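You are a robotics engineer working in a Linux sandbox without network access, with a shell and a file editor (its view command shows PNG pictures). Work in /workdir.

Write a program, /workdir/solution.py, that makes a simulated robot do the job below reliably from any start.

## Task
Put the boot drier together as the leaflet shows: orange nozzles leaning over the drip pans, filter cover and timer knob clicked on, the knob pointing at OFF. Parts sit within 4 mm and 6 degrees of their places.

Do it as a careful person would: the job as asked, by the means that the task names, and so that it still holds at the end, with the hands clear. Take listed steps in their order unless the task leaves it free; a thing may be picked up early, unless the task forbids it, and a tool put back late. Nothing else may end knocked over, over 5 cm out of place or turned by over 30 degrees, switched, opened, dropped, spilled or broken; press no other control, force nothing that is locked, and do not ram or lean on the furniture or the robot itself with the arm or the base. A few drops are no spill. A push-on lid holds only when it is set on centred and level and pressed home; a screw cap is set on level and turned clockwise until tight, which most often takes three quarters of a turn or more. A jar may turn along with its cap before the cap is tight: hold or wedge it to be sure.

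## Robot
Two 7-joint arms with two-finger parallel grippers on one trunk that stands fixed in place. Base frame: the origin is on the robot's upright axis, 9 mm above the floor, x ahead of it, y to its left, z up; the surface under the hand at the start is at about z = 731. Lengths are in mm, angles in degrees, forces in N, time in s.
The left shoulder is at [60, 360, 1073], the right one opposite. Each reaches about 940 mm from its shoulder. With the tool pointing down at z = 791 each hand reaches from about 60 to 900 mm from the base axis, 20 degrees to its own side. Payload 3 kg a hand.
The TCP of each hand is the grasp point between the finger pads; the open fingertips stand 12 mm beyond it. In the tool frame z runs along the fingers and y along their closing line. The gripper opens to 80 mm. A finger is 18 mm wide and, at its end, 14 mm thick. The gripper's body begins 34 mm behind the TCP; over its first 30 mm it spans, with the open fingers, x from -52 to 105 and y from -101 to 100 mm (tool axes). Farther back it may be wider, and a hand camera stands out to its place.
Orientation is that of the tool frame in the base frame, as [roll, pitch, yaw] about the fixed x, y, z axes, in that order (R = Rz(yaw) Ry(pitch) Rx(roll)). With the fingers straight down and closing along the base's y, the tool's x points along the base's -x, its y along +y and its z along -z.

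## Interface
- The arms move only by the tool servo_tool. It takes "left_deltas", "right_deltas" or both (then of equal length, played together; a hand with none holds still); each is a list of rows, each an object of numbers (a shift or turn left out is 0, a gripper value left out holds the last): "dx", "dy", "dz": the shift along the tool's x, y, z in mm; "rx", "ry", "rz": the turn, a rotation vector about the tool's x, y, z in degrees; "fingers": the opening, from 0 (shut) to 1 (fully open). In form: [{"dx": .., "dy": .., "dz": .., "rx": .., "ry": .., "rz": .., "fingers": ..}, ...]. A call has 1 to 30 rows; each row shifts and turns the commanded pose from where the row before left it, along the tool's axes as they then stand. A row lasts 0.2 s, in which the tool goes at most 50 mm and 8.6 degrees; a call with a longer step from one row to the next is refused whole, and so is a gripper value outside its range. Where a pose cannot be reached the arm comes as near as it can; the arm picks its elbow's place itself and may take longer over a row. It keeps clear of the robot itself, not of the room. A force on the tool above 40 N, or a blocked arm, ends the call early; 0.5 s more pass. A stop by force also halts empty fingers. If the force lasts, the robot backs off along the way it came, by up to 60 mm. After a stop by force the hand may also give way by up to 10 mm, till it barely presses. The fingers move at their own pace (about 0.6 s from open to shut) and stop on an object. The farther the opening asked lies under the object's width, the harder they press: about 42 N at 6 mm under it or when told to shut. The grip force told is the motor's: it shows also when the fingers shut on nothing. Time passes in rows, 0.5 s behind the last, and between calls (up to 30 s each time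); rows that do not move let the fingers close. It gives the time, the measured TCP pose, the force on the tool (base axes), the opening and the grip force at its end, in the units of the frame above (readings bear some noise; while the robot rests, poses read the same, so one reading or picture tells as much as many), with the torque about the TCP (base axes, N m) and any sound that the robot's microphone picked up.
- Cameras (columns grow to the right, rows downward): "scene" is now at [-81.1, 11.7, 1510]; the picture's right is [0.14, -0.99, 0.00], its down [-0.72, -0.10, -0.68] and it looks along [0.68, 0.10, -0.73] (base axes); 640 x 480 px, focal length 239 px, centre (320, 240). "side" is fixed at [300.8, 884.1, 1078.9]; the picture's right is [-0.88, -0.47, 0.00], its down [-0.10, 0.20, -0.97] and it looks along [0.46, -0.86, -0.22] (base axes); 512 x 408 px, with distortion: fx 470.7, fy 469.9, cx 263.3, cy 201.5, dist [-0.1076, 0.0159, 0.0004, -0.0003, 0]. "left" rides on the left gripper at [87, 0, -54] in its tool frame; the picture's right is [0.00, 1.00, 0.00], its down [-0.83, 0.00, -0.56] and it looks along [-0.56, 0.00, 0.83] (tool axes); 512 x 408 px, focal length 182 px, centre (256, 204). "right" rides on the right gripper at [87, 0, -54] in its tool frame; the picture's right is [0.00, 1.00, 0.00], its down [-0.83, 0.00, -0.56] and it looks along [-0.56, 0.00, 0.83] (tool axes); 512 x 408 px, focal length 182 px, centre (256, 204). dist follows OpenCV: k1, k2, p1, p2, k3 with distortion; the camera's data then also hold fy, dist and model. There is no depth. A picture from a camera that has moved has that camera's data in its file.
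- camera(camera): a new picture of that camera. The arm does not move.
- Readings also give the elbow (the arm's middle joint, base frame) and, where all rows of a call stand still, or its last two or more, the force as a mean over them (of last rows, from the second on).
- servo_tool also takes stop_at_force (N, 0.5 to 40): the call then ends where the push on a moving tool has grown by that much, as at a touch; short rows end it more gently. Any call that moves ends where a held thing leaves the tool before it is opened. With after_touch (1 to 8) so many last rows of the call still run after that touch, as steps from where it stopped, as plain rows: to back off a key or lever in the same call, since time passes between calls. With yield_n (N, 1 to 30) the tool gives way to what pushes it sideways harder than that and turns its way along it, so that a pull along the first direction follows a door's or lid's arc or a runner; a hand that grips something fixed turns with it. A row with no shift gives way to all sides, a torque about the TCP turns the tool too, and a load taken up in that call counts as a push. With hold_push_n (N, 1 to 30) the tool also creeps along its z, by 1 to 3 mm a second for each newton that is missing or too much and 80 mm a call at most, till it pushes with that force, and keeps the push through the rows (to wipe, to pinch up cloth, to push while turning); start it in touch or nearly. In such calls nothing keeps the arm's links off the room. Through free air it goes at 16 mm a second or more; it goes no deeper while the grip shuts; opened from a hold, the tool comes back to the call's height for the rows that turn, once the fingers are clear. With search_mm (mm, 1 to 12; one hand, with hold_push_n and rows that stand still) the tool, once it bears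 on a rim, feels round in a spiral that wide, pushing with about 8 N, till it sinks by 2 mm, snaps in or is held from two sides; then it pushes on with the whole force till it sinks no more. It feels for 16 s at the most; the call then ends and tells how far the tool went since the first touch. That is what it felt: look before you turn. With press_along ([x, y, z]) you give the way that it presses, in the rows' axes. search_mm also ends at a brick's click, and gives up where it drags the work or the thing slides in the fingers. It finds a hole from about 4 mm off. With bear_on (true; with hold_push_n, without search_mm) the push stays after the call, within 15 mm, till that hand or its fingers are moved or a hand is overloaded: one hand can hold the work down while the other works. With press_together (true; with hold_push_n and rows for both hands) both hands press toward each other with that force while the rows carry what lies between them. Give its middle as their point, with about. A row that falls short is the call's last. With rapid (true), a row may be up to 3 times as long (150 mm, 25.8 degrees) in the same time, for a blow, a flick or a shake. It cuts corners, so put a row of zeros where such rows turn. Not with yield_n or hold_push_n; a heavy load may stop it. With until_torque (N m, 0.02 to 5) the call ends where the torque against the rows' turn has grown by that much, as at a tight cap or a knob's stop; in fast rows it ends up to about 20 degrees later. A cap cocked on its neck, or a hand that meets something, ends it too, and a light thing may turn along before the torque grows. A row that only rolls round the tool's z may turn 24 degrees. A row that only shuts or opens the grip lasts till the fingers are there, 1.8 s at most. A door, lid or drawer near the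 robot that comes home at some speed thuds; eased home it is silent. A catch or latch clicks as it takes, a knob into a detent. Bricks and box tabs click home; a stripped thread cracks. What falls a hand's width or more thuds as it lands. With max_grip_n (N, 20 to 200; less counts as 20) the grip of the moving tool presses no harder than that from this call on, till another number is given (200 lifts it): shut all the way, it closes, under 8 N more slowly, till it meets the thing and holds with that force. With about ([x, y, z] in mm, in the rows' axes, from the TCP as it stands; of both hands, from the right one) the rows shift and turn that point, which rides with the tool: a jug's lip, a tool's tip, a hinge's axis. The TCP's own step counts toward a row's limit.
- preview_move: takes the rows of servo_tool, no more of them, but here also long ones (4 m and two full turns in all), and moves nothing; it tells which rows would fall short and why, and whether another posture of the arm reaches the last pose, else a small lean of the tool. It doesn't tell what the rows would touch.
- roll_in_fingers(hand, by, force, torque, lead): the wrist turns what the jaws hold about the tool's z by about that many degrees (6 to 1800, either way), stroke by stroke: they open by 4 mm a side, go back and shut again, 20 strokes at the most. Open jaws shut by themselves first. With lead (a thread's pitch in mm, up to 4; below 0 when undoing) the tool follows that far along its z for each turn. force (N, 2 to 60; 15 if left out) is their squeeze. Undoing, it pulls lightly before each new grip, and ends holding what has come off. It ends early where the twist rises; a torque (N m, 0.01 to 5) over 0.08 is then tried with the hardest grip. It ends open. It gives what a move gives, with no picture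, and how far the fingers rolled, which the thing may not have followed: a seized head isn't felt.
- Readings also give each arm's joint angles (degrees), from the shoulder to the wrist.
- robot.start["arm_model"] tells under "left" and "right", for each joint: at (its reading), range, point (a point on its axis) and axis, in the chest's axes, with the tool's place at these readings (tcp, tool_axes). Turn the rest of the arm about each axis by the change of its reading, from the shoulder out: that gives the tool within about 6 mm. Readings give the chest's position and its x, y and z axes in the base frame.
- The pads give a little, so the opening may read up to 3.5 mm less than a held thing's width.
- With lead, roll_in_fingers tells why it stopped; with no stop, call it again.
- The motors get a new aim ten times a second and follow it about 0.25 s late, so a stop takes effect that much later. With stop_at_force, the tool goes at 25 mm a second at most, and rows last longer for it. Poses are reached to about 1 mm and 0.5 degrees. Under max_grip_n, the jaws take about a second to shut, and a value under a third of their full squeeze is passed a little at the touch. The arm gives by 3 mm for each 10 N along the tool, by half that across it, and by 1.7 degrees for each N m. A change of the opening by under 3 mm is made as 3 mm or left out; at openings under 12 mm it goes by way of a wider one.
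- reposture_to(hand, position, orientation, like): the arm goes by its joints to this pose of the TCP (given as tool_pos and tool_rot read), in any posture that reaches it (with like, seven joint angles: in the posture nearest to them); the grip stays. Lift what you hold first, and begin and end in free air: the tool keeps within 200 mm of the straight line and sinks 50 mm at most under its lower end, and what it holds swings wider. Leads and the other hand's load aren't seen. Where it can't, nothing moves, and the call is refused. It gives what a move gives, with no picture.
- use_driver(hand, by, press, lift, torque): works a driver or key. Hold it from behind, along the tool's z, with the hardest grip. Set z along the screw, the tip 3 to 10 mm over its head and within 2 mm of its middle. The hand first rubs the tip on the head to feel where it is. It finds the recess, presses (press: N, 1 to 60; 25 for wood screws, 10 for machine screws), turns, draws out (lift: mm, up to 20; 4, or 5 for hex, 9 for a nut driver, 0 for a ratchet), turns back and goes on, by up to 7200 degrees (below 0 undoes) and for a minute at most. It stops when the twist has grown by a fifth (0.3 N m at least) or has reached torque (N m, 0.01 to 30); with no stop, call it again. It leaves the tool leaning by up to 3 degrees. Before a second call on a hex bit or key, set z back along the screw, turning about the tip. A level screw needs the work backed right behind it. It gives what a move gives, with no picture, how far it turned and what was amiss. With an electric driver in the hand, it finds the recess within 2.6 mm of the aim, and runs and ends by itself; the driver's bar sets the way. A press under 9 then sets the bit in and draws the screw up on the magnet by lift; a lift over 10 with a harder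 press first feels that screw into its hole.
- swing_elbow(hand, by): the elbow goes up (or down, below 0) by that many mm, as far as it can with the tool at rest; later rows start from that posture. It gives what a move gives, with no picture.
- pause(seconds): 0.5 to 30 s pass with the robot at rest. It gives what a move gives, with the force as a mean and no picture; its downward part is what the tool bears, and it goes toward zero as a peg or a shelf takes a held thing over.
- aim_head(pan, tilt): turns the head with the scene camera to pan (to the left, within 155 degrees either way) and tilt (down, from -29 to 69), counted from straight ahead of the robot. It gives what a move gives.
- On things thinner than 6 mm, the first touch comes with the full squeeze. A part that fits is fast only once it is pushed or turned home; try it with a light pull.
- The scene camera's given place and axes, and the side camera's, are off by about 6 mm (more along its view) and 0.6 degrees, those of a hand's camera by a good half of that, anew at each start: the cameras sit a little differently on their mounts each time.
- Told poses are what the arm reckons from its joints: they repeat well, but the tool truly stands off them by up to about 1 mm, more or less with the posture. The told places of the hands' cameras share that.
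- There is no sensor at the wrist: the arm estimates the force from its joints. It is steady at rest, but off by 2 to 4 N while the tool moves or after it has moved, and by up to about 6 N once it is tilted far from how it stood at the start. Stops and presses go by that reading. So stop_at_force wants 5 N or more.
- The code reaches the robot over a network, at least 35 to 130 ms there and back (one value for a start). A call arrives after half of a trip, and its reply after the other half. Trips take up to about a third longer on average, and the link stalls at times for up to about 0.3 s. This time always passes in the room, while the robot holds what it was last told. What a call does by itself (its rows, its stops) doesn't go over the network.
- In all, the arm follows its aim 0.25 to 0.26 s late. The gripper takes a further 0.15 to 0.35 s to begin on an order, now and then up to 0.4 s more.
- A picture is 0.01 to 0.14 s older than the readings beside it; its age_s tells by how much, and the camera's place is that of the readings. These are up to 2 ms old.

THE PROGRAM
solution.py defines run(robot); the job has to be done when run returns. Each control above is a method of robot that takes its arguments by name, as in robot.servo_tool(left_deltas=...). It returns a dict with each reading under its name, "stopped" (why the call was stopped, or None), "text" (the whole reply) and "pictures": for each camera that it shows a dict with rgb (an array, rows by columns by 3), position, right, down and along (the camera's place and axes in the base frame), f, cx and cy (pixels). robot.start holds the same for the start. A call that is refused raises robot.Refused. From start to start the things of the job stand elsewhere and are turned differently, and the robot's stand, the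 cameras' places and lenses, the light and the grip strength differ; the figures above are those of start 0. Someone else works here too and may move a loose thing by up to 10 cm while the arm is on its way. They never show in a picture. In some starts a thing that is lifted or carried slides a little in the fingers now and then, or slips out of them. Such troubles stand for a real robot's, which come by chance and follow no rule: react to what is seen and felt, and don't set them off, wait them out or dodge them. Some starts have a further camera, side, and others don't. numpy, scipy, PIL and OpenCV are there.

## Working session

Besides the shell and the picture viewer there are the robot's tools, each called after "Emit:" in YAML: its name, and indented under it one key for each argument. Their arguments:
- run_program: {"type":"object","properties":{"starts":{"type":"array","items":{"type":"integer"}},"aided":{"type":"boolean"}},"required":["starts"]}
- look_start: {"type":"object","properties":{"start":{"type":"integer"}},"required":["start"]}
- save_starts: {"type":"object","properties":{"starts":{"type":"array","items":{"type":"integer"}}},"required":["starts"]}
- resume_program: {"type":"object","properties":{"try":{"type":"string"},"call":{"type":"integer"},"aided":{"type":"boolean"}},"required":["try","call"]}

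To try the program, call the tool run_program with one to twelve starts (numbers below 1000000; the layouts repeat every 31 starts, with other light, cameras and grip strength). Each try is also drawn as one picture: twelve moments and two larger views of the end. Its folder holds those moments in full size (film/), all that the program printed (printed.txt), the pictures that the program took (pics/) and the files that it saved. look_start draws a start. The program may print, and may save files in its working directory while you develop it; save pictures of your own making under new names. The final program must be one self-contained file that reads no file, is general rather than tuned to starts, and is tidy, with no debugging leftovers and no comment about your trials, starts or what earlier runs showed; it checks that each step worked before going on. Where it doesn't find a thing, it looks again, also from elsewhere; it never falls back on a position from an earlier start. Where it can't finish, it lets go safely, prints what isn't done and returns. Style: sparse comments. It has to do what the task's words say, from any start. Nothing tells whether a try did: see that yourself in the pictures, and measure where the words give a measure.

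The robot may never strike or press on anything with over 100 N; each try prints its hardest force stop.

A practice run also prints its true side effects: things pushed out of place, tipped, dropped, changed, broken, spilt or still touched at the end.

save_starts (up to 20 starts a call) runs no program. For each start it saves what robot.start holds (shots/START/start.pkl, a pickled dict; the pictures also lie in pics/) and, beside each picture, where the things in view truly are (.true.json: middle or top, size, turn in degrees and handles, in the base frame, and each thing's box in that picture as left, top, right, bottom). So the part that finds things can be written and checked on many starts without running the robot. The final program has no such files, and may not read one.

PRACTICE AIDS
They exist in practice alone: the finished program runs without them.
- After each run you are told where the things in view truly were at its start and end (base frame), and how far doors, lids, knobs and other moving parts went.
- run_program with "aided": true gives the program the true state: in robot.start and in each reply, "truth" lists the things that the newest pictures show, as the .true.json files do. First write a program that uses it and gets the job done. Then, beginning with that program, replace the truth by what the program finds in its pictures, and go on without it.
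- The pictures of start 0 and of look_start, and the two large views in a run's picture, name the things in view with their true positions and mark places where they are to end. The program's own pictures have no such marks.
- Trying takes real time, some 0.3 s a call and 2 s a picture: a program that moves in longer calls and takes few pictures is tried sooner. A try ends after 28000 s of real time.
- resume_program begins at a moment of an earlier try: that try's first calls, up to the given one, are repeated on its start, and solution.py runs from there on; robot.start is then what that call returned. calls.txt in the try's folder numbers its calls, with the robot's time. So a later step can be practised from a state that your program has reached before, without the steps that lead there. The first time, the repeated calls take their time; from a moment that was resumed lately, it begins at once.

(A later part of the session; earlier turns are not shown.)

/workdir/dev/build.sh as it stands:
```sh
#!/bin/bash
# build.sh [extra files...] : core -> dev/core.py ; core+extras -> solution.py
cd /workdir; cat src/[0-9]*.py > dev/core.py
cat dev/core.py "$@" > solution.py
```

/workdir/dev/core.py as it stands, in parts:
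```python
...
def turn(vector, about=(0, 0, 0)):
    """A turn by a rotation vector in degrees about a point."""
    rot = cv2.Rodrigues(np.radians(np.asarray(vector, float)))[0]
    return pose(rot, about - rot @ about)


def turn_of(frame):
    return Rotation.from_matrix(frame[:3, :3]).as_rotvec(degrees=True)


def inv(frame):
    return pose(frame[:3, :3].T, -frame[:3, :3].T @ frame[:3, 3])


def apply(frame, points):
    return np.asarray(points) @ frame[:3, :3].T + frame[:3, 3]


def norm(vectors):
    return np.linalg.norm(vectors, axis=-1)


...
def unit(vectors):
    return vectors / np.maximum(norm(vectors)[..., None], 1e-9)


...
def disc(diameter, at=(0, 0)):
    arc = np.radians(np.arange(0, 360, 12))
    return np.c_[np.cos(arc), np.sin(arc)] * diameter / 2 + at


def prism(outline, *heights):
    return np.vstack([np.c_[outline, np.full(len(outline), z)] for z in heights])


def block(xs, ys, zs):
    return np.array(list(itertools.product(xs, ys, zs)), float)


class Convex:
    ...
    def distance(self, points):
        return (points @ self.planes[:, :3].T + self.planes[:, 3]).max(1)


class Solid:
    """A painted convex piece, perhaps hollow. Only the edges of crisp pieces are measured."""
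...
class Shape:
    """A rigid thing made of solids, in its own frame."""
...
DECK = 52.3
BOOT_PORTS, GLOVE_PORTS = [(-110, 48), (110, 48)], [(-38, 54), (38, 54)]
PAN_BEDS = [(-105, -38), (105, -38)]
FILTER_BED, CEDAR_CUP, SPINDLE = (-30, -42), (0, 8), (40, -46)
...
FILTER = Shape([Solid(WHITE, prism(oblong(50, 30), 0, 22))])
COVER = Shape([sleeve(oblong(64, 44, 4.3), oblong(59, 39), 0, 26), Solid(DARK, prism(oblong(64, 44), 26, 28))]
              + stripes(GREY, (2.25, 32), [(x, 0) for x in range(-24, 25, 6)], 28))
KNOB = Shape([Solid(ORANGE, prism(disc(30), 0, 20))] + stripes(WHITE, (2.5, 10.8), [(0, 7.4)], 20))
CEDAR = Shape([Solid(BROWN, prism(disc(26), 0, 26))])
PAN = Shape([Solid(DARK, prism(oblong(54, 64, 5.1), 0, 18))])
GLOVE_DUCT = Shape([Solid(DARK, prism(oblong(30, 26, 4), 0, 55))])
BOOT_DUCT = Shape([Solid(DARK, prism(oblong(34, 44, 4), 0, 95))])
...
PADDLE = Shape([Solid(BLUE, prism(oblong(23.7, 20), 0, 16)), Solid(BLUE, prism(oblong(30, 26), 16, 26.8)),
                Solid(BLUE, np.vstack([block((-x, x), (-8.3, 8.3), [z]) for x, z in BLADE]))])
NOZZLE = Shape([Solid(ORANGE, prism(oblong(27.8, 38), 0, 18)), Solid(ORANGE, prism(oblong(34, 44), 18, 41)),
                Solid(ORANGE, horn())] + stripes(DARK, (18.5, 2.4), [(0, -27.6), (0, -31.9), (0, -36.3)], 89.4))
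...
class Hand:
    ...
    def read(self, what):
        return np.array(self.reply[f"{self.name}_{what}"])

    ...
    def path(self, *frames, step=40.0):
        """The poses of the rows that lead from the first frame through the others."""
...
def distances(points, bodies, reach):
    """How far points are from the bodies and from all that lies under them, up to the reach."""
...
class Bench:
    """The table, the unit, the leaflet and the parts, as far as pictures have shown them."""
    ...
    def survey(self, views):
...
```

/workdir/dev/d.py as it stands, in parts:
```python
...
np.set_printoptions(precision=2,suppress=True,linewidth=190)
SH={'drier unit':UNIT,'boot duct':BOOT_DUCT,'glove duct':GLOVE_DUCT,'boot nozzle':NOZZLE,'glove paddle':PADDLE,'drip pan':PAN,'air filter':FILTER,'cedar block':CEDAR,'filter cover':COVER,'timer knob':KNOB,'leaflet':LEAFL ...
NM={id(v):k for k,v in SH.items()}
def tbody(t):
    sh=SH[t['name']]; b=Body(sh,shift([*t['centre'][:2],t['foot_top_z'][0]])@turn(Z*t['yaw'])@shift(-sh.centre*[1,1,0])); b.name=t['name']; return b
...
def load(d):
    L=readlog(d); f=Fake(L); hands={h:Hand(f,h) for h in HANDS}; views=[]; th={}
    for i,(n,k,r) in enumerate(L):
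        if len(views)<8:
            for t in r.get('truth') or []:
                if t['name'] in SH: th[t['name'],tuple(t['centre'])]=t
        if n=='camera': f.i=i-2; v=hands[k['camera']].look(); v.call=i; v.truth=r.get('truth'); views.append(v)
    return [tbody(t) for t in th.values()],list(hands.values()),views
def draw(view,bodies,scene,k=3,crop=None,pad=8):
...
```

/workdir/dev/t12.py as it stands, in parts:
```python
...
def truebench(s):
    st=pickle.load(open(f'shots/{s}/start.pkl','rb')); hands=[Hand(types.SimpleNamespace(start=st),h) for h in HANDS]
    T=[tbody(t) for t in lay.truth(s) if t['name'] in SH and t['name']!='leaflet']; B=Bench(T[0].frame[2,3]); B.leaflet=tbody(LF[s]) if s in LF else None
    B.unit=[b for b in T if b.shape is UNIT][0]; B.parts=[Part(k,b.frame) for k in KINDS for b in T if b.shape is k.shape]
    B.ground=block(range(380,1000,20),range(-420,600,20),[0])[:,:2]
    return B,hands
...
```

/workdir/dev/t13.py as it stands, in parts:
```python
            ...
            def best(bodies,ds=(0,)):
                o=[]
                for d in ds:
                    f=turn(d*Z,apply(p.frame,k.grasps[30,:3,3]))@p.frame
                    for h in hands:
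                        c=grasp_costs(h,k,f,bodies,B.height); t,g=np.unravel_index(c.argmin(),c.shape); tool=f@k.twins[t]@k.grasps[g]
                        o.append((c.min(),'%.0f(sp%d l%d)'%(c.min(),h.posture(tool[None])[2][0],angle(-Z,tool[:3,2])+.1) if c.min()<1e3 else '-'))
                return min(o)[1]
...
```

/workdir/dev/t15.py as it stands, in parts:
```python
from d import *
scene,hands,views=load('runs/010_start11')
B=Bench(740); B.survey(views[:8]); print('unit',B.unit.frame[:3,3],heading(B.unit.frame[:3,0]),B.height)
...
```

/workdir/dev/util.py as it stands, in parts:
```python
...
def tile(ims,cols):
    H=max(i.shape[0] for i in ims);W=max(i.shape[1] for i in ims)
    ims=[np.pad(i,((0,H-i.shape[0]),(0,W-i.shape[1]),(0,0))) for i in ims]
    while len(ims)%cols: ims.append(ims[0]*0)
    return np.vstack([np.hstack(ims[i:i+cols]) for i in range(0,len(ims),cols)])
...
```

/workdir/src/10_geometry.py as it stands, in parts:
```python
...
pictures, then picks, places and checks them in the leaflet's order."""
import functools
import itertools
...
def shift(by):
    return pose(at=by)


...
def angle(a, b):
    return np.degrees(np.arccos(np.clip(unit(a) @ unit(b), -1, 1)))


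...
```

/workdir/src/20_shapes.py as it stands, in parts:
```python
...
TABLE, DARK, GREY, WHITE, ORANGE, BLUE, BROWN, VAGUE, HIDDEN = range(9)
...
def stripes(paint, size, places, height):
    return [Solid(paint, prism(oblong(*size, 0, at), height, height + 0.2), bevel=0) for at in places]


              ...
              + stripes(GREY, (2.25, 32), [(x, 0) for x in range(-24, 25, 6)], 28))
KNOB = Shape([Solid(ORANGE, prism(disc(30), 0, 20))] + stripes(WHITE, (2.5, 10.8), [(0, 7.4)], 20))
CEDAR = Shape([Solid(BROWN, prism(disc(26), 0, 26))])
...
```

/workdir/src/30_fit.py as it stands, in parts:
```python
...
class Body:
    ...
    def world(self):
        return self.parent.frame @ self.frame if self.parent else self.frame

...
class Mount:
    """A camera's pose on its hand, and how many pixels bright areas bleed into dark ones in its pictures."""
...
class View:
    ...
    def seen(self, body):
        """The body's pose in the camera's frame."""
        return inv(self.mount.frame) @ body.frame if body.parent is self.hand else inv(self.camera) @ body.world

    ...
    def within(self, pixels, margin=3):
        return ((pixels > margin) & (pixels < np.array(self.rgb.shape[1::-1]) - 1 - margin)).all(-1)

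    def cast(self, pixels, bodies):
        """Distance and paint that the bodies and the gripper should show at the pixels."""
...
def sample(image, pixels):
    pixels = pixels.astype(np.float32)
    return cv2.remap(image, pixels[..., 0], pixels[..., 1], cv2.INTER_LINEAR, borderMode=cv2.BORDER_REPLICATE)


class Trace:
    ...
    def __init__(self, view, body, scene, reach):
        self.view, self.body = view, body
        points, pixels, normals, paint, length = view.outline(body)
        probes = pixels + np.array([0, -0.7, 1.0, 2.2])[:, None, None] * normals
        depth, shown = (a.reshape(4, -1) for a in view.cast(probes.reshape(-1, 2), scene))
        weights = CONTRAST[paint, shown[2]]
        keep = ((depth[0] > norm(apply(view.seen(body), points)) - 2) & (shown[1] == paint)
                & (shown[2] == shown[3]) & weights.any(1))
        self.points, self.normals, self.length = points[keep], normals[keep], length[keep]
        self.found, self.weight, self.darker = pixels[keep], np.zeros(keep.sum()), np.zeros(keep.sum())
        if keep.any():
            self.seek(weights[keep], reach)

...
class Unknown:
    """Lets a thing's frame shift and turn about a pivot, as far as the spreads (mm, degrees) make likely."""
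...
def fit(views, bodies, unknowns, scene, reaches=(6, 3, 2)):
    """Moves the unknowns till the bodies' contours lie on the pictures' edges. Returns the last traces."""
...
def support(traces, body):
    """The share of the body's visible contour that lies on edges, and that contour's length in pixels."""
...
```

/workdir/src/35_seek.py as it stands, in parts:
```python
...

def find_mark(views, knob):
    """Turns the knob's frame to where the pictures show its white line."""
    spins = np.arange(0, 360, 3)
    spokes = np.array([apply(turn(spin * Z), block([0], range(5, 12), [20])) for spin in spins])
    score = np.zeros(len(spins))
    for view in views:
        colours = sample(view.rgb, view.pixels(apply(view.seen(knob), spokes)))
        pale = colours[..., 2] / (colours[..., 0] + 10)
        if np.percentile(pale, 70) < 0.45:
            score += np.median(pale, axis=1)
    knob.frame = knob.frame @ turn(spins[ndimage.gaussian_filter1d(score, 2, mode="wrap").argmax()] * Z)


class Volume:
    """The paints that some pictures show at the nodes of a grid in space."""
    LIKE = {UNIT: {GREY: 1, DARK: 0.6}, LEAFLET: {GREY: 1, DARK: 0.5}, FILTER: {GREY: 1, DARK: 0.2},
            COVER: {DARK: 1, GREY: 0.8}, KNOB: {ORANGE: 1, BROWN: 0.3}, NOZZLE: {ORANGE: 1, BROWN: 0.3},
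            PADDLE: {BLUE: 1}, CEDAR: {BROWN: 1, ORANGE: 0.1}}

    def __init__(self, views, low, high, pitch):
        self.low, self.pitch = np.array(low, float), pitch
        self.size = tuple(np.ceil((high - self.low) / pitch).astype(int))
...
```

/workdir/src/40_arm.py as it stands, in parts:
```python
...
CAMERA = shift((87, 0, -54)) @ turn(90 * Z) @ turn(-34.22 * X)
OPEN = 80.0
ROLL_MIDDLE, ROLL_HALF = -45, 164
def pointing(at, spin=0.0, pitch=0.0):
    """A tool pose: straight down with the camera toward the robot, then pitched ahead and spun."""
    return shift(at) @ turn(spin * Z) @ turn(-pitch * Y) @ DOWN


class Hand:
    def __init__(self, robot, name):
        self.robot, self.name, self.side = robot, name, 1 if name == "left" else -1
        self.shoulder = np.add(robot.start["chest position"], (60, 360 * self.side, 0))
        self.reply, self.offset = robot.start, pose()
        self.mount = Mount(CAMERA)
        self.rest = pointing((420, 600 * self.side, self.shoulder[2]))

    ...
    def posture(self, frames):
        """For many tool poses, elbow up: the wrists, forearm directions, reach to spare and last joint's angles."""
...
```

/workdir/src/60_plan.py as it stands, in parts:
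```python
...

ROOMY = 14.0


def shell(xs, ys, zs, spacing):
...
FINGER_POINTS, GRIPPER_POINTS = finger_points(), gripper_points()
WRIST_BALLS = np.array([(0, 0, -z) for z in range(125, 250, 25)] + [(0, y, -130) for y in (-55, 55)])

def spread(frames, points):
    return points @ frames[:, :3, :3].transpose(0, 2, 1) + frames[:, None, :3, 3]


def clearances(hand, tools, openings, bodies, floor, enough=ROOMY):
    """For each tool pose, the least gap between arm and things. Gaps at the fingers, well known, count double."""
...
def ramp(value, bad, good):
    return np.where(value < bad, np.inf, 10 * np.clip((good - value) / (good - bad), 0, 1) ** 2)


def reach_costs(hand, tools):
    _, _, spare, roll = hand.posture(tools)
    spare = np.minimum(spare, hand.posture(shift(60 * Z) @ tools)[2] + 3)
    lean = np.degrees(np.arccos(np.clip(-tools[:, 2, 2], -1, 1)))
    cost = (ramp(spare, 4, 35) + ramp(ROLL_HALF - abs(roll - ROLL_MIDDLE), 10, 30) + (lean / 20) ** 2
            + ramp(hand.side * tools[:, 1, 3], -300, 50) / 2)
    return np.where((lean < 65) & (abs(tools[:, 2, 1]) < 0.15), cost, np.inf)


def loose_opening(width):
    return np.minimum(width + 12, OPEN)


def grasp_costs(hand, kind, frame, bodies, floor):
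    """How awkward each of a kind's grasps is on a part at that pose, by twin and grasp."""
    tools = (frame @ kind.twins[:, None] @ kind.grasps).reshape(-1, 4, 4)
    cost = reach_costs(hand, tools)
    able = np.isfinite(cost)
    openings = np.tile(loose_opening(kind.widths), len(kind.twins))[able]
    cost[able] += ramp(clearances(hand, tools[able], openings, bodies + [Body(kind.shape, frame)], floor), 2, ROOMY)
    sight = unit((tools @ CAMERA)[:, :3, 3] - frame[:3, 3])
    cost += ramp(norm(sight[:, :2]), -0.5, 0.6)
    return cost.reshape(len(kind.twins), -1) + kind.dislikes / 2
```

View /workdir/pics/k.png

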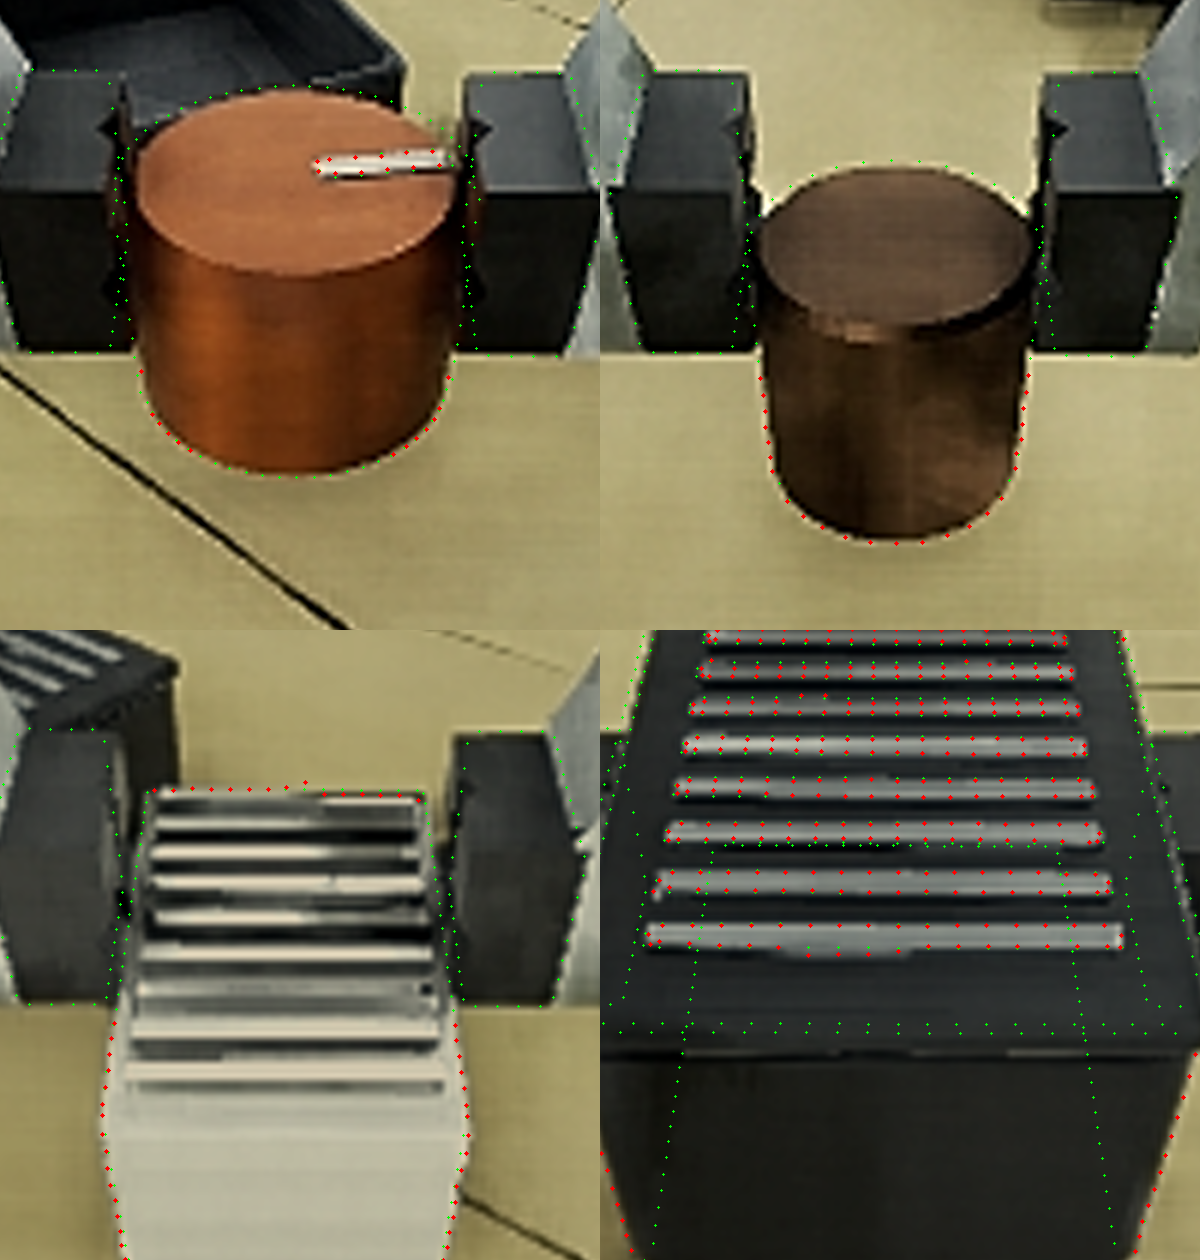

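```bash
cd /workdir && export OMP_NUM_THREADS=1
python - <<'E'
import sys; sys.path.insert(0,'dev')
from d import *
# stable faces of paddle and nozzle
for sh in (PADDLE,NOZZLE):
    P=np.random.default_rng(0).uniform(sh.low,sh.high,(200000,3)); ins=np.min([s.outer.distance(P) for s in sh.solids],0)<0; com=P[ins].mean(0); print('com',com)
    H=ConvexHull(sh.corners); N=np.unique(H.equations.round(3),axis=0)[:,:3]
    h=lambda n:((sh.corners-com)@n.T).max(0)
    for n in N:
        n=unit(n)
        for a in (20,12,8,4,2):
            m=unit(n+np.tan(np.radians(a))*unit(np.cross(n,np.random.default_rng(1).normal(size=(100,3)))))
            if (h(m)>=h(n[None])).all(): print(n,h(n[None]),a); break
E
```

```text
com [-0.01 -0.02 47.71]
[-1.    0.    0.06] [24.93] 8
[-0.96  0.   -0.27] [24.17] 20
[-0.29 -0.    0.96] [43.96] 4
[-0.07 -0.99  0.07] [12.4] 20
[-0.07  0.99  0.07] [12.43] 20
[-0.02 -1.    0.07] [11.72] 20
[-0.02  1.    0.07] [11.75] 20
[ 0. -1. -0.] [12.98] 20
[-0.   -1.    0.07] [11.44] 20
[-0. -0. -1.] [47.71] 20
[-0. -0.  1.] [43.49] 20
[0.   1.   0.07] [11.47] 20
[-0.  1. -0.] [13.02] 20
[ 0.02 -1.    0.07] [11.72] 20
[0.02 1.   0.07] [11.75] 20
[ 0.07 -0.99  0.07] [12.4] 20
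[0.07 0.99 0.07] [12.43] 20
[ 0.29 -0.    0.96] [43.96] 4
[ 0.96  0.   -0.27] [24.18] 20
[1.   0.   0.06] [24.95] 8
com [-0.   -8.68 42.13]
[-1.   -0.02 -0.01] [17.44] 20
[-1.   -0.01 -0.01] [17.26] 20
[-1.   -0.   -0.01] [17.2] 20
[-1.    0.   -0.01] [17.19] 20
[-1.  0.  0.] [17.16] 20
[-1.  0. -0.] [17.16] 20
[-1.  0. -0.] [17.16] 20
[-1.  0. -0.] [17.13] 20
[-1.  0. -0.] [17.12] 20
[-1.  0.  0.] [17.12] 20
[-1.  0.  0.] [17.11] 20
[-1.    0.    0.01] [17.1] 20
[-1.   -0.04  0.04] [17.59] 20
[-1.   -0.02  0.06] [17.23] 20
[-1.   -0.08  0.02] [18.] 20
[-1.    0.    0.07] [17.01] 20
[-1.    0.01  0.09] [17.24] 20
[-0.99  0.03  0.1 ] [17.63] 20
[-0.99 -0.11 -0.  ] [18.43] 20
[-0.99  0.    0.14] [19.88] 20
[-0.   -0.94 -0.33] [23.76] 20
[ 0.   -0.66  0.75] [56.72] 4
[-0. -0. -1.] [42.13] 20
[0.   0.71 0.71] [22.69] 20
[-0.    0.73  0.69] [21.51] 20
[ 0.99 -0.    0.14] [19.88] 20
[ 0.99 -0.11 -0.  ] [18.44] 20
[0.99 0.03 0.1 ] [17.63] 20
[1.   0.01 0.09] [17.24] 20
[ 1.   -0.08  0.02] [18.01] 20
[1.   0.   0.07] [17.02] 20
[ 1.   -0.04  0.04] [17.6] 20
[ 1.   -0.02  0.06] [17.24] 20
[ 1.   -0.02 -0.01] [17.45] 20
[ 1.   -0.01 -0.01] [17.27] 20
[ 1.   -0.   -0.01] [17.21] 20
[ 1.    0.   -0.01] [17.2] 20
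[ 1.  0. -0.] [17.16] 20
[ 1.  0. -0.] [17.17] 20
[ 1.  0. -0.] [17.17] 20
[ 1.  0. -0.] [17.13] 20
[ 1.  0. -0.] [17.13] 20
[1. 0. 0.] [17.12] 20
[1. 0. 0.] [17.12] 20
[1.   0.   0.01] [17.11] 20
```

```bash
cd /workdir && export OMP_NUM_THREADS=1 && cp -r src old/src_ctx2 && python - <<'E'
import re
def sub(f,a,b):
    s=open(f).read(); assert s.count(a)==1,(f,a,s.count(a)); open(f,'w').write(s.replace(a,b))
sub('src/20_shapes.py','''KNOB = Shape([Solid(ORANGE, prism(disc(30), 0, 20))] + stripes(WHITE, (2.5, 10.8), [(0, 7.4)], 20))''','''KNOB = Shape([Solid(ORANGE, prism(disc(30), 0, 20), bevel=0.5)])''')
sub('src/30_fit.py','''        probes = pixels + np.array([0, -0.7, 1.0, 2.2])[:, None, None] * normals
''','''        distance = norm(apply(view.seen(body), points))
        aside = np.array([[0], [-0.7], [0.7], [1.9]]) + np.array([[0], [0], [1], [1]]) * 0.6 * view.focal / distance
        probes = pixels + aside[..., None] * normals
''')
sub('src/30_fit.py','''        keep = ((depth[0] > norm(apply(view.seen(body), points)) - 2) & (shown[1] == paint)
                & (shown[2] == shown[3]) & weights.any(1))
''','''        keep = (depth[0] > distance - 2) & (shown[1] == paint) & (shown[2] == shown[3]) & weights.any(1)
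''')
s=open('src/35_seek.py').read()
a=s.index('def find_mark'); b=s.index('class Volume')
s=s[:a]+'''def find_mark(views, knob, scene):
    """Turns the knob's frame to where the pictures show its white line. Returns how clear the line is."""
    def paleness(view, points):
        colours = sample(view.rgb, view.pixels(apply(view.seen(knob), points)))
        return colours[..., 2] / (colours[..., 0] + 10)

    def shows_top(view):
        ring = apply(view.seen(knob), prism(disc(22), 20))
        pixels = view.pixels(ring)
        return view.within(pixels).all() and (abs(view.cast(pixels, scene)[0] - norm(ring)) < 1).all()

    views = sorted(filter(shows_top, views), key=lambda view: norm(view.seen(knob)[:3, 3]))
    spins = np.arange(0, 360, 3)
    spokes = np.array([apply(turn(spin * Z), block([0], range(5, 12), [20.4])) for spin in spins])
    score = sum((np.median(paleness(view, spokes), axis=1) / len(views) for view in views), np.zeros(len(spins)))
    score = ndimage.gaussian_filter1d(score - np.median(score), 2, mode="wrap")
    if score.max() > 0.04:
        knob.frame = knob.frame @ turn(spins[score.argmax()] * Z)
        aside, along = np.arange(-4, 4.1, 0.25), np.arange(4, 11.1, 0.5)
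        for _ in range(2 if norm(views[0].seen(knob)[:3, 3]) < 170 else 0):
            pale = paleness(views[0], block(aside, along, [20.4]).reshape(len(aside), -1, 3))
            pale = np.maximum(pale - 0.7 * np.percentile(pale, 30) - 0.3 * pale.max(), 1e-6)
            slope = np.polyfit(along, aside @ pale / pale.sum(0), 1)[0]
            knob.frame = knob.frame @ turn(-np.degrees(np.arctan(slope)) * Z)
    return score.max()


'''+s[b:]
open('src/35_seek.py','w').write(s)
E
dev/build.sh; cat > dev/t16.py <<'E'
from d import *
import sys
for d in ['runs/010_start11']+sorted(glob.glob('runs/006_*')):
  try: scene,hands,views=load(d)
  except Exception as e: print(d,repr(e)); continue
  if '010' in d: B=Bench(740); B.survey(views[:8])
  else: continue
  for v in views:
    ts=[t for t in v.truth if t['name']=='timer knob']
    if not ts: continue
    b=tbody(ts[0]); dist=norm(v.seen(b)[:3,3])
    if dist>175: continue
    sc=[tbody(t) for t in v.truth if t['name'] in SH and t['name']!='timer knob']+[b]
    U=Unknown(b,(3,3,3,.1,.1,.1)); tr=fit([v],[b],[U],sc,(4,3,2,1.5)); f=b.frame; b.frame=f@turn(40*Z); s=find_mark([v],b,sc)
    print(v.call,'%d'%dist,U.change[:3],'%.2f %d'%support(tr,b),'mark %.2f'%s,'err %.1f'%turn_of(inv(f)@b.frame)[2])
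E
python dev/t16.py
```

```text
Traceback (most recent call last):
  File "/workdir/dev/t16.py", line 6, in <module>
    if '010' in d: B=Bench(740); B.survey(views[:8])
                                 ~~~~~~~~^^^^^^^^^^^
  File "/workdir/dev/core.py", line 798, in survey
    find_mark(views, part)
    ~~~~~~~~~^^^^^^^^^^^^^
TypeError: find_mark() missing 1 required positional argument: 'scene'
```

```bash
cd /workdir && export OMP_NUM_THREADS=1 && sed -i 's/find_mark(views, part)$/find_mark(views, part, self.bodies)/' src/50_bench.py && dev/build.sh && python dev/t16.py
```

```text
79 149 [ 1.46 -0.85 -1.94] 0.82 137 mark 0.38 err -1.7
85 111 [ 1.64 -0.31 -1.77] 0.95 115 mark 0.40 err 0.6
88 113 [ 1.65 -1.21 -1.05] 0.90 107 mark 0.44 err 1.2
91 113 [ 1.3  -1.46 -0.88] 0.90 107 mark 0.43 err 1.1
100 136 [ 2.45  0.51 -3.93] 0.90 94 mark 0.42 err 2.6
116 153 [-0.83  1.07 -2.83] 0.89 110 mark 0.44 err -0.6
161 174 [ 0.71  0.2  -1.39] 0.82 66 mark 0.26 err 10.0
180 152 [0.47 1.81 0.97] 0.00 117 mark 0.00 err 40.0
183 124 [ 0.58  0.98 -1.2 ] 0.00 76 mark 0.00 err 40.0
188 142 [0.73 2.15 1.29] 0.00 149 mark 0.00 err 40.0
286 165 [0. 0. 0.] 0.00 0 mark 0.00 err 40.0
292 152 [0. 0. 0.] 0.00 0 mark 0.00 err 40.0
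runs/006_start10 KeyError('pictures')
runs/006_start12 KeyError('pictures')
runs/006_start14 KeyError('pictures')
runs/006_start16 KeyError('pictures')
```

```bash
cd /workdir && export OMP_NUM_THREADS=1 && cat > dev/t17.py <<'E'
from d import *
scene,hands,views=load('runs/010_start11')
B=Bench(740); B.survey(views[:8]); ims=[]
for v in views:
    if v.call in(161,180):
        sc=[tbody(t) for t in v.truth if t['name'] in SH]; ims.append(draw(v,sc,sc,k=1.6))
cv2.imwrite('pics/k.png',np.hstack(ims))
E
python dev/t17.py
```

```text
(no output)
```

View /workdir/pics/k.png

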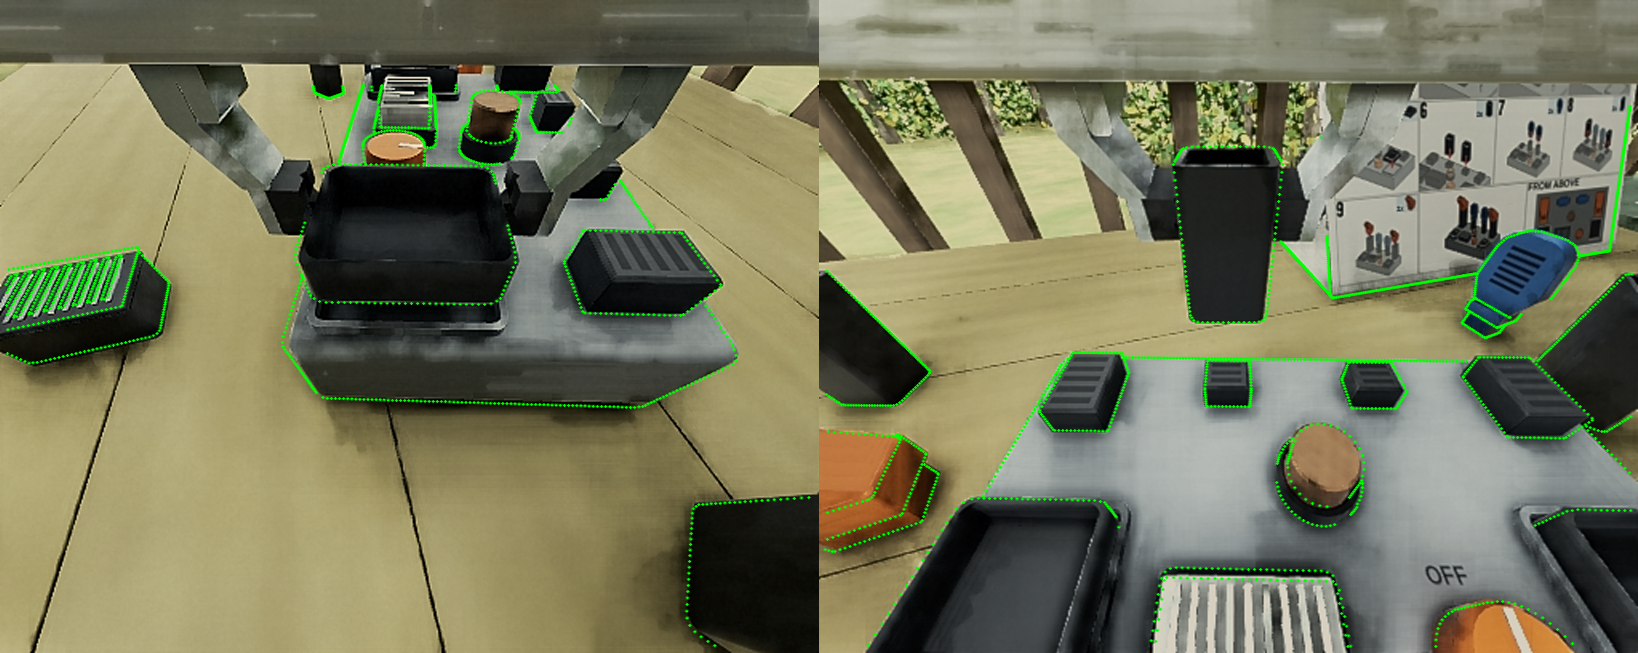

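```bash
cd /workdir && export OMP_NUM_THREADS=1 && cat > src/45_kinds.py <<'E'
# ---------------------------------------------------------------- the leaflet's steps

Faces = collections.namedtuple("Faces", "spin width middle half dislike slide", defaults=(0, 0))
ANY_FACE = (X, -X, Y, -Y, Z)


def across(width, depth, low, high, dislike=0):
    """Both pairs of upright faces of a box, between two heights."""
    middle, half = (0, 0, (low + high) / 2), (high - low) / 2
    return [Faces(0, depth, middle, (width / 2, half), dislike), Faces(90, width, middle, (depth / 2, half), dislike)]


class Kind:
    """A sort of part: its seats and how deep it goes in there, the faces to hold it by, and those it may lie on.
    Twins are the turns that leave it the same, doubts the spins that pictures may mistake for each other."""

    def __init__(self, name, shape, places, depth, faces, sides, spins=2, flips=1, doubts=(0,), clicks=False,
                 base=None):
        self.name, self.shape, self.depth, self.doubts, self.clicks, self.base = name, shape, depth, doubts, clicks, base
        self.seats = [shift((*at, DECK + (base.high[2] - depth if base else 0))) for at in places]
        self.twins = np.array([turn(360 / spins * i * Z) @ turn(180 * k * X, shape.centre)
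                               for k in range(flips) for i in range(spins)])
        self.stances = [self.resting_on(unit(np.array(down, float))) for down in (-Z, *sides)]
        self.flat = shape.high[2] < 30
        holds = [hold for pair in faces for hold in self.holds(pair)]
        self.grasps, self.widths, self.slides, self.dislikes = map(np.array, zip(*holds))

    def resting_on(self, down):
        frame = turn(unit(np.cross(down, -Z) + 1e-6 * X) * angle(down, -Z))
        return shift(-apply(frame, self.shape.centre) * (1, 1, 0) - apply(frame, self.shape.corners).min(0) * Z) @ frame

    def holds(self, faces):
        for pitch in range(-180, 180, 15) if self.flat else range(-105, 106, 15):
            border = 1 / max(abs(np.array([np.sin(np.radians(pitch)), np.cos(np.radians(pitch))])) / faces.half)
            for beyond in range(3, -int(min(border + 4, 16)), -3):
                yield (pointing(faces.middle, faces.spin, pitch) @ shift(-(border + beyond) * Z), faces.width,
                       faces.slide, faces.dislike + (beyond + 9) ** 2 / 30)

    def miss(self, frame, seat):
        """How far a pose is from a seat: in mm at its middle, and in degrees."""
        offset = inv(seat) @ frame
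        turned = norm(Rotation.from_matrix((offset @ self.twins)[:, :3, :3]).as_rotvec(degrees=True)).min()
        if self.shape is CEDAR:
            turned = np.degrees(np.arccos(min(abs(offset[2, 2]), 1)))
        return norm(apply(offset, self.shape.centre) - self.shape.centre), turned


KINDS = [
    Kind("air filter", FILTER, [FILTER_BED], 10, across(50, 30, 0, 22), (X, Y, Z)),
    Kind("filter cover", COVER, [FILTER_BED], 22, across(64, 44, 0, 28), (X, Y, Z), clicks=True),
    Kind("timer knob", KNOB, [SPINDLE], 10, [Faces(spin, 30, (0, 0, 10), (14, 10)) for spin in range(0, 360, 15)],
         (X, Z), spins=1, clicks=True),
    Kind("cedar block", CEDAR, [CEDAR_CUP], 10, [Faces(0, 26, (0, 0, 13), (12, 13))], (X,), spins=24, flips=2),
    Kind("drip pan", PAN, PAN_BEDS, 5, across(54, 64, 0, 18), (X, Y, Z), doubts=(0, 90)),
    Kind("glove duct", GLOVE_DUCT, GLOVE_PORTS, 16, across(30, 26, 29, 55), (X, Y), flips=2, doubts=(0, 45, 90, 135)),
    Kind("glove paddle", PADDLE, GLOVE_PORTS, 16,
         [Faces(0, 16.6, (0, 0, 70), (20, 16)), Faces(90, 48, (0, 0, 66), (8, 12), 1), Faces(90, 30, (0, 0, 17), (13, 5), 6)],
         ((0, 1, 0.07), (0.96, 0, -0.27), (1, 0, 0.06)), base=GLOVE_DUCT),
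    Kind("boot duct", BOOT_DUCT, BOOT_PORTS, 18, across(34, 44, 65, 95) + across(34, 44, 37, 58, 3), (X, Y), flips=2,
         doubts=(0, 45, 90, 135)),
    Kind("boot nozzle", NOZZLE, BOOT_PORTS, 18,
         [Faces(spin, 31, (0, -22, 67), (13, 13)) for spin in (90, 270)]
         + [Faces(spin, 34, (0, 0, 32), (22, 12), 3) for spin in (90, 270)]
         + [Faces(spin, 44, (0, 0, 28), (17, 11), 6, 40) for spin in (0, 180)],
         ((1, 0, 0.04), (-1, 0, 0.04), (0, -0.94, -0.33), (0, 0.73, 0.69)), spins=1, doubts=(0, -20, 20), base=BOOT_DUCT)]


class Part(Body):
    def __init__(self, kind, frame, parent=None):
        super().__init__(kind.shape, frame, parent)
        self.kind, self.seat = kind, None

    @property
    def upright(self):
        return (self.world @ self.kind.twins)[:, 2, 2].max() > 0.99


E
sed -i '/^ANY_FACE/d' src/45_kinds.py; sed -i 's/^import functools/import collections\nimport functools/' src/10_geometry.py
python - <<'E'
s=open('src/60_plan.py').read()
s=s[:s.index('def reach_costs')]+'''def reach_costs(hand, tools):
    """How awkward each tool pose is for the arm; infinite where it can't be had."""
    lean = np.degrees(np.arccos(np.clip(-tools[:, 2, 2], -1, 1)))
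    costs, able = np.full(len(tools), np.inf), lean < 66
    tools = tools[able]
    _, _, spare, roll = hand.posture(tools)
    spare = np.minimum(spare, hand.posture(shift(60 * Z) @ tools)[2] + 3)
    costs[able] = (ramp(spare, 4, 35) + ramp(ROLL_HALF - abs(roll - ROLL_MIDDLE), 10, 30) + (lean[able] / 20) ** 2
                   + ramp(hand.side * tools[:, 1, 3], -300, 50) / 2)
    for failed in hand.failures:
        costs[able] += 8 * ((norm(tools[:, :3, 3] - failed[:3, 3]) < 25) & (abs(tools - failed)[:, :3, :3].max((1, 2)) < 0.35))
    return costs


def loose_opening(width, twist=0):
    return np.minimum(width + 12 + abs(twist) / 2, OPEN)


@functools.cache
def fitting_grasps(kind):
    """Which of a kind's grasps keep the gripper off the part itself."""
    finger = FINGER_POINTS + loose_opening(kind.widths)[:, None, None] / 2 * Y
    palm = GRIPPER_POINTS[norm(GRIPPER_POINTS) < 80]
    fits = []
    for grasp, points in zip(kind.grasps, finger):
        points = apply(grasp, np.vstack([points, points * (1, -1, 1), palm + 3 * Z]))
        fits.append(min(solid.outer.distance(points).min() for solid in kind.shape.solids[:3]) > 1)
    return np.array(fits)


class Stop:
    """A pose at which a part may be taken up or set down, with the cost of each hand's each grasp there.
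    The gaps to other things are worked out only for the grasps that are asked about."""

    def __init__(self, hands, place, bodies, floor, twists=(0,)):
        self.hands, self.place, self.bodies, self.floor, kind = hands, place, bodies, floor, place.kind
        self.twists, self.twins = (np.array(a) for a in zip(*itertools.product(twists, kind.twins)))
        ways, grasps = np.indices((len(self.twins), len(kind.grasps))).reshape(2, -1)
        tools = self.tools(ways, grasps)
        sight = unit((tools @ CAMERA)[:, :3, 3] - place.centre)
        lowest = spread(tools, GRIPPER_CORNERS)[..., 2].min(1) - floor
        costs = kind.dislikes[grasps] + ramp(norm(sight[:, :2]), -0.5, 0.6) + abs(self.twists[ways]) * 0.8
        costs[(lowest < 1) | ~fitting_grasps(kind)[grasps]] = np.inf
        able = np.isfinite(costs)
        self.costs = np.tile(costs, (len(hands), 1))
        self.costs[:, able] += [reach_costs(hand, tools[able]) for hand in hands]
        self.costs = self.costs.reshape(len(hands), len(self.twins), -1)
        self.best = self.costs.min(1).ravel()
        self.checked = ~np.isfinite(self.best)

    def tools(self, ways, grasps):
        tools = self.place.world @ self.twins[ways] @ self.place.kind.grasps[grasps]
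        if self.twists.any():
            tools[:, :3, :3] = Rotation.from_rotvec(np.outer(self.twists[ways], Z), degrees=True).as_matrix() @ tools[:, :3, :3]
        return tools

    def check(self, holds):
        kind, holds = self.place.kind, holds[~self.checked[holds]]
        asked = np.isin(np.arange(len(self.best)), holds).reshape(len(self.hands), 1, -1) & np.isfinite(self.costs)
        for hand, costs, which in zip(self.hands, self.costs, asked):
            ways, grasps = np.nonzero(which)
            if len(ways):
                tools, openings = self.tools(ways, grasps), loose_opening(kind.widths[grasps], self.twists[ways])
                entries = tools.copy()
                entries[:, :3, 3] -= tools[:, :3, 2] * kind.slides[grasps, None]
                gaps = clearances(hand, entries, openings, self.bodies + [self.place], self.floor)
                if kind.slides[grasps].any():
                    gaps = np.minimum(gaps, clearances(hand, tools, openings, self.bodies, self.floor))
                costs[which] += ramp(gaps, 2, ROOMY)
        self.best, self.checked[holds] = self.costs.min(1).ravel(), True

    def least(self):
        while not self.checked[self.best.argmin()]:
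            self.check(np.argsort(np.where(self.checked, np.inf, self.best))[:30])
        return self.best.min()


class Carry:
    """One hand takes a part up by one grasp and sets it down at a target."""

    def __init__(self, source, hold, target, cost):
        self.part, self.target, self.cost, kind = source.place, target.place, cost, source.place.kind
        index, grasp = divmod(hold, len(kind.grasps))
        way = source.costs[index, :, grasp].argmin()
        self.hand, self.width, self.slide = source.hands[index], kind.widths[grasp], kind.slides[grasp]
        self.opening = loose_opening(self.width, source.twists[way])
        self.grasp = inv(self.part.world) @ source.tools([way], [grasp])[0]
        self.held = inv(target.twins[target.costs[index, :, grasp].argmin()] @ kind.grasps[grasp])


def first_carry(start, between, goals):
    """The first carry of the cheapest chain of carries from the start to a goal, or None."""
    stops = [start] + between + goals
    while True:
        costs = np.array([stop.best for stop in stops])
        togo = np.r_[np.full(1 + len(between), np.inf), np.zeros(len(goals))]
        for _ in range(4 if between else 1):
            onward = costs + togo[:, None]
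            total = costs + onward.min(0) + CARRY_COST
            togo = np.minimum(togo, total.min(1))
        if togo[0] == np.inf:
            return None
        at, chain = 0, []
        while togo[at] > 0:
            hold = total[at].argmin()
            source, at = stops[at], onward[:, hold].argmin()
            chain.append((source, hold, stops[at]))
        unsure = [(one, other) for one, hold, other in chain if not (one.checked[hold] and other.checked[hold])]
        if not unsure:
            return Carry(*chain[0], togo[0])
        for one, other in unsure:
            holds = np.argsort(np.where(one.checked & other.checked, np.inf, one.best + other.best))[:30]
            one.check(holds)
            other.check(holds)


'''
s=s.replace("ROOMY = 14.0\n","ROOMY = 14.0\nCARRY_COST = 15.0\n")
s=s.replace('''WRIST_BALLS =''','''GRIPPER_CORNERS = np.array([(-9, 0, 12), (9, 0, 12), (-55, 0, -40), (114, 0, -44)])
WRIST_BALLS =''')
open('src/60_plan.py','w').write(s)
s=open('src/40_arm.py').read()
s=s.replace("self.mount = Mount(CAMERA)","self.mount, self.failures = Mount(CAMERA), []")
open('src/40_arm.py','w').write(s)
E
dev/build.sh; cat > dev/t18.py <<'E'
from t12 import *
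t0=time.time()
for k in KINDS: print(k.name,len(k.grasps),fitting_grasps(k).sum(),'%.1f'%(time.time()-t0))
for s in range(31):
    B,hands=truebench(s); t0=time.time(); line=[]
    for k in KINDS:
        for seat in sorted(k.seats,key=lambda x:-(B.unit.frame@x)[0,3]):
            goal=Stop(hands,Part(k,seat,B.unit),B.bodies,B.height); c=[]
            for p in [p for p in B.parts if p.kind is k and p.seat is None]:
                st=Stop(hands,p,[b for b in B.bodies if b is not p],B.height,(0,-15,15,-30,30) if not k.flat else (0,)); m=first_carry(st,[],[goal])
                c.append((m.cost-15 if m else 1000+min(st.least(),500),p,st))
            q,p,st=min(c,key=first)
            line.append('%3d'%q if q<1000 else ' '+('P' if st.least()==np.inf else '-')+('S' if goal.least()==np.inf else '-')); p.seat=p.frame=seat; p.parent=B.unit
    print('%2d'%s,*line,'%.1f'%(time.time()-t0))
E
python dev/t18.py
```

```text
air filter 324 324 0.0
filter cover 336 336 0.1
timer knob 3792 3792 0.3
cedar block 168 168 0.3
drip pan 316 316 0.3
glove duct 210 210 0.3
glove paddle 278 246 0.4
boot duct 414 326 0.4
boot nozzle 624 401 0.5
 0  17   3   5  --  12  14   3   6   5  12   8  11  --  P- 1.8
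 1   9   2   5   8  12  --   0   8   0   1   3  11   4  12 2.8
 2  17   1  17  11  12  21   0   4   0   4   1   7   3  30 1.7
 3  12   1  11   7  13  19   5  29   0   0   1   1   3   3 2.5
 4   9   1   5  13  12  12   0   2   0  21   5   1   5  22 1.9
 5  14   1  10   9  16  12   0   0   1  12  -S   1  -S   6 2.2
 6   9   5   4   8  12  23   5   5   5  40   2   2  11   5 2.3
 7   9   1   6  10  12  12   8   8   7  11  --  P-  38  -- 1.8
 8  14   1   4   9  23  13   0  14   0   2   1   1   5  -- 2.6
 9   9   6  13   7  12  13   2   3   1   0   1   1   4  38 2.6
10  10   2   4   7  12  12   6  13   0   1   1   1   3   8 2.9
11   9   1   5   8  12  12   1   2   0   0   1   1   3   3 2.7
12  15  25   7  12  -S  12   5   4   5   6  -S   1  -S   4 2.4
13   9   3  26   9  12  13   1   9   0   2   1   1   3   4 2.6
14  10   2  15   8  -S  17   7  32   5   1  -S   1  -S   3 1.8
15   9   1   5   8  12  22   1   3   1   2  10   1   3  38 2.6
16   9  10   4   7  12  27   2   1   6  16   4   1   5  41 2.8
17  13   4   4   7  12  38   0   5   0  16  17   5   3   9 2.6
18  18  10  13  10  -S  12   5  16   5   6  -S   1  -S   3 1.6
19  37  14   5   9  12  13  21  23   0   7   1   1   3   6 2.5
20  15   1   4   8  16  --   0   0   0   9   8   1   3   3 2.1
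21   9   2   5   7  P-  P-   1  13   5  11   1  14   3   3 2.7
22   9   2   8   9  14  23   1   9   0   2   1   1   3   3 2.5
23   9   2   4   8  13  12   1   4   5   6  17   5   5   4 2.0
24   9   5   4   8  12  12   1   3   6  P-   1   1   4   3 2.4
25  13   5  --   7  12  14   1   6   1   8   1   1   3   3 2.7
26   9  10   7   7  12  14   0   8   0   5   2  23   3   4 2.2
27  --   2   5   9  12  P-   1   3   0   0   1   1   3   4 2.0
28   9   2   5  P-  12  13  12  39   0   3   2   1   4  18 2.2
29  20   1   8   7  12  34  15  21   5   2  10   1   5  -- 2.9
30   9   2   4   7  12  24   7   9   1   1   1   1   3   3 2.7
```

```bash
cd /workdir && export OMP_NUM_THREADS=1 && sed -i 's/for beyond in range(3, -int(min(border + 4, 16)), -3):/for beyond in (5.5, *range(3, -int(min(border + 4, 16)), -3)):/' src/45_kinds.py && cat > src/65_planner.py <<'E'
class Drag:
    """One hand takes the unit by the cedar block's cup and slides it to a target."""
    width = 33.9

    def __init__(self, hand, grasp, target):
        self.hand, self.grasp, self.target = hand, grasp, target


class Planner:
    """Chooses the next move: a part to its seat, or whatever has to be shifted or turned over before that."""

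    def __init__(self, bench, hands):
        self.bench, self.hands, self.settled = bench, hands, False

    def stop(self, place, without=(), more=()):
        twists = (0, -15, 15, -30, 30) if place in self.bench.parts and place.upright and not place.kind.flat else (0,)
        bodies = [body for body in (*self.bench.bodies, *more) if body is not place and body not in without]
        return Stop(self.hands, place, bodies, self.bench.height, twists if place.seat is None else (0,))

    def spots(self, part, taken):
        """A few free places on the table, handy and near the part."""
        bench = self.bench
        places = np.c_[bench.ground, np.full(len(bench.ground), bench.height)]
        room = distances(places, [body for body in (*bench.bodies, *taken) if body is not part], 130)
        far = np.array([norm(places[:, :2] - hand.shoulder[:2]) for hand in self.hands])
        merit = (room - norm(places - part.centre) / 15 - np.maximum(far.min(0) - 620, 0) / 3
                 - np.maximum(far.max(0) - 720, 0) / 10)
        spots = []
        for i in np.argsort(-merit):
            if room[i] > part.shape.radius + 10 and len(spots) < 3 and all(norm(places[i] - s) > 100 for s in spots):
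                spots.append(places[i])
        return spots

    def carry(self, part, seat, without=(), taken=()):
        """The first carry on a part's way to a seat, or without one to standing in a free place."""
        kind, without = part.kind, [part, *without]
        start, goals = self.stop(part, without), [self.stop(seat, without)] if seat else []
        if any(stop.least() == np.inf for stop in [start] + goals):
            return None
        direct = first_carry(start, [], goals)
        if direct and direct.cost < start.least() + goals[0].least() + 2.5 * CARRY_COST:
            return direct
        spots = self.spots(part, taken)
        stances = kind.stances[:-1] if kind.flat and not part.upright else kind.stances[:1]
        stances += [] if part.upright else [max(kind.stances, key=lambda s: (s[2] @ kind.twins @ part.world[2, :3, None].repeat(1, 1).ravel().tolist().__add__([0])).max())]
        table = [[self.stop(Part(kind, shift(spot) @ turn(spin * Z) @ stance), without)
                  for spot in spots for spin in range(0, 360, 30)] for stance in stances]
        return first_carry(start, sum(table[0 if seat else 1:], []), goals or table[0])
E
echo
```

```text
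(no output)
```

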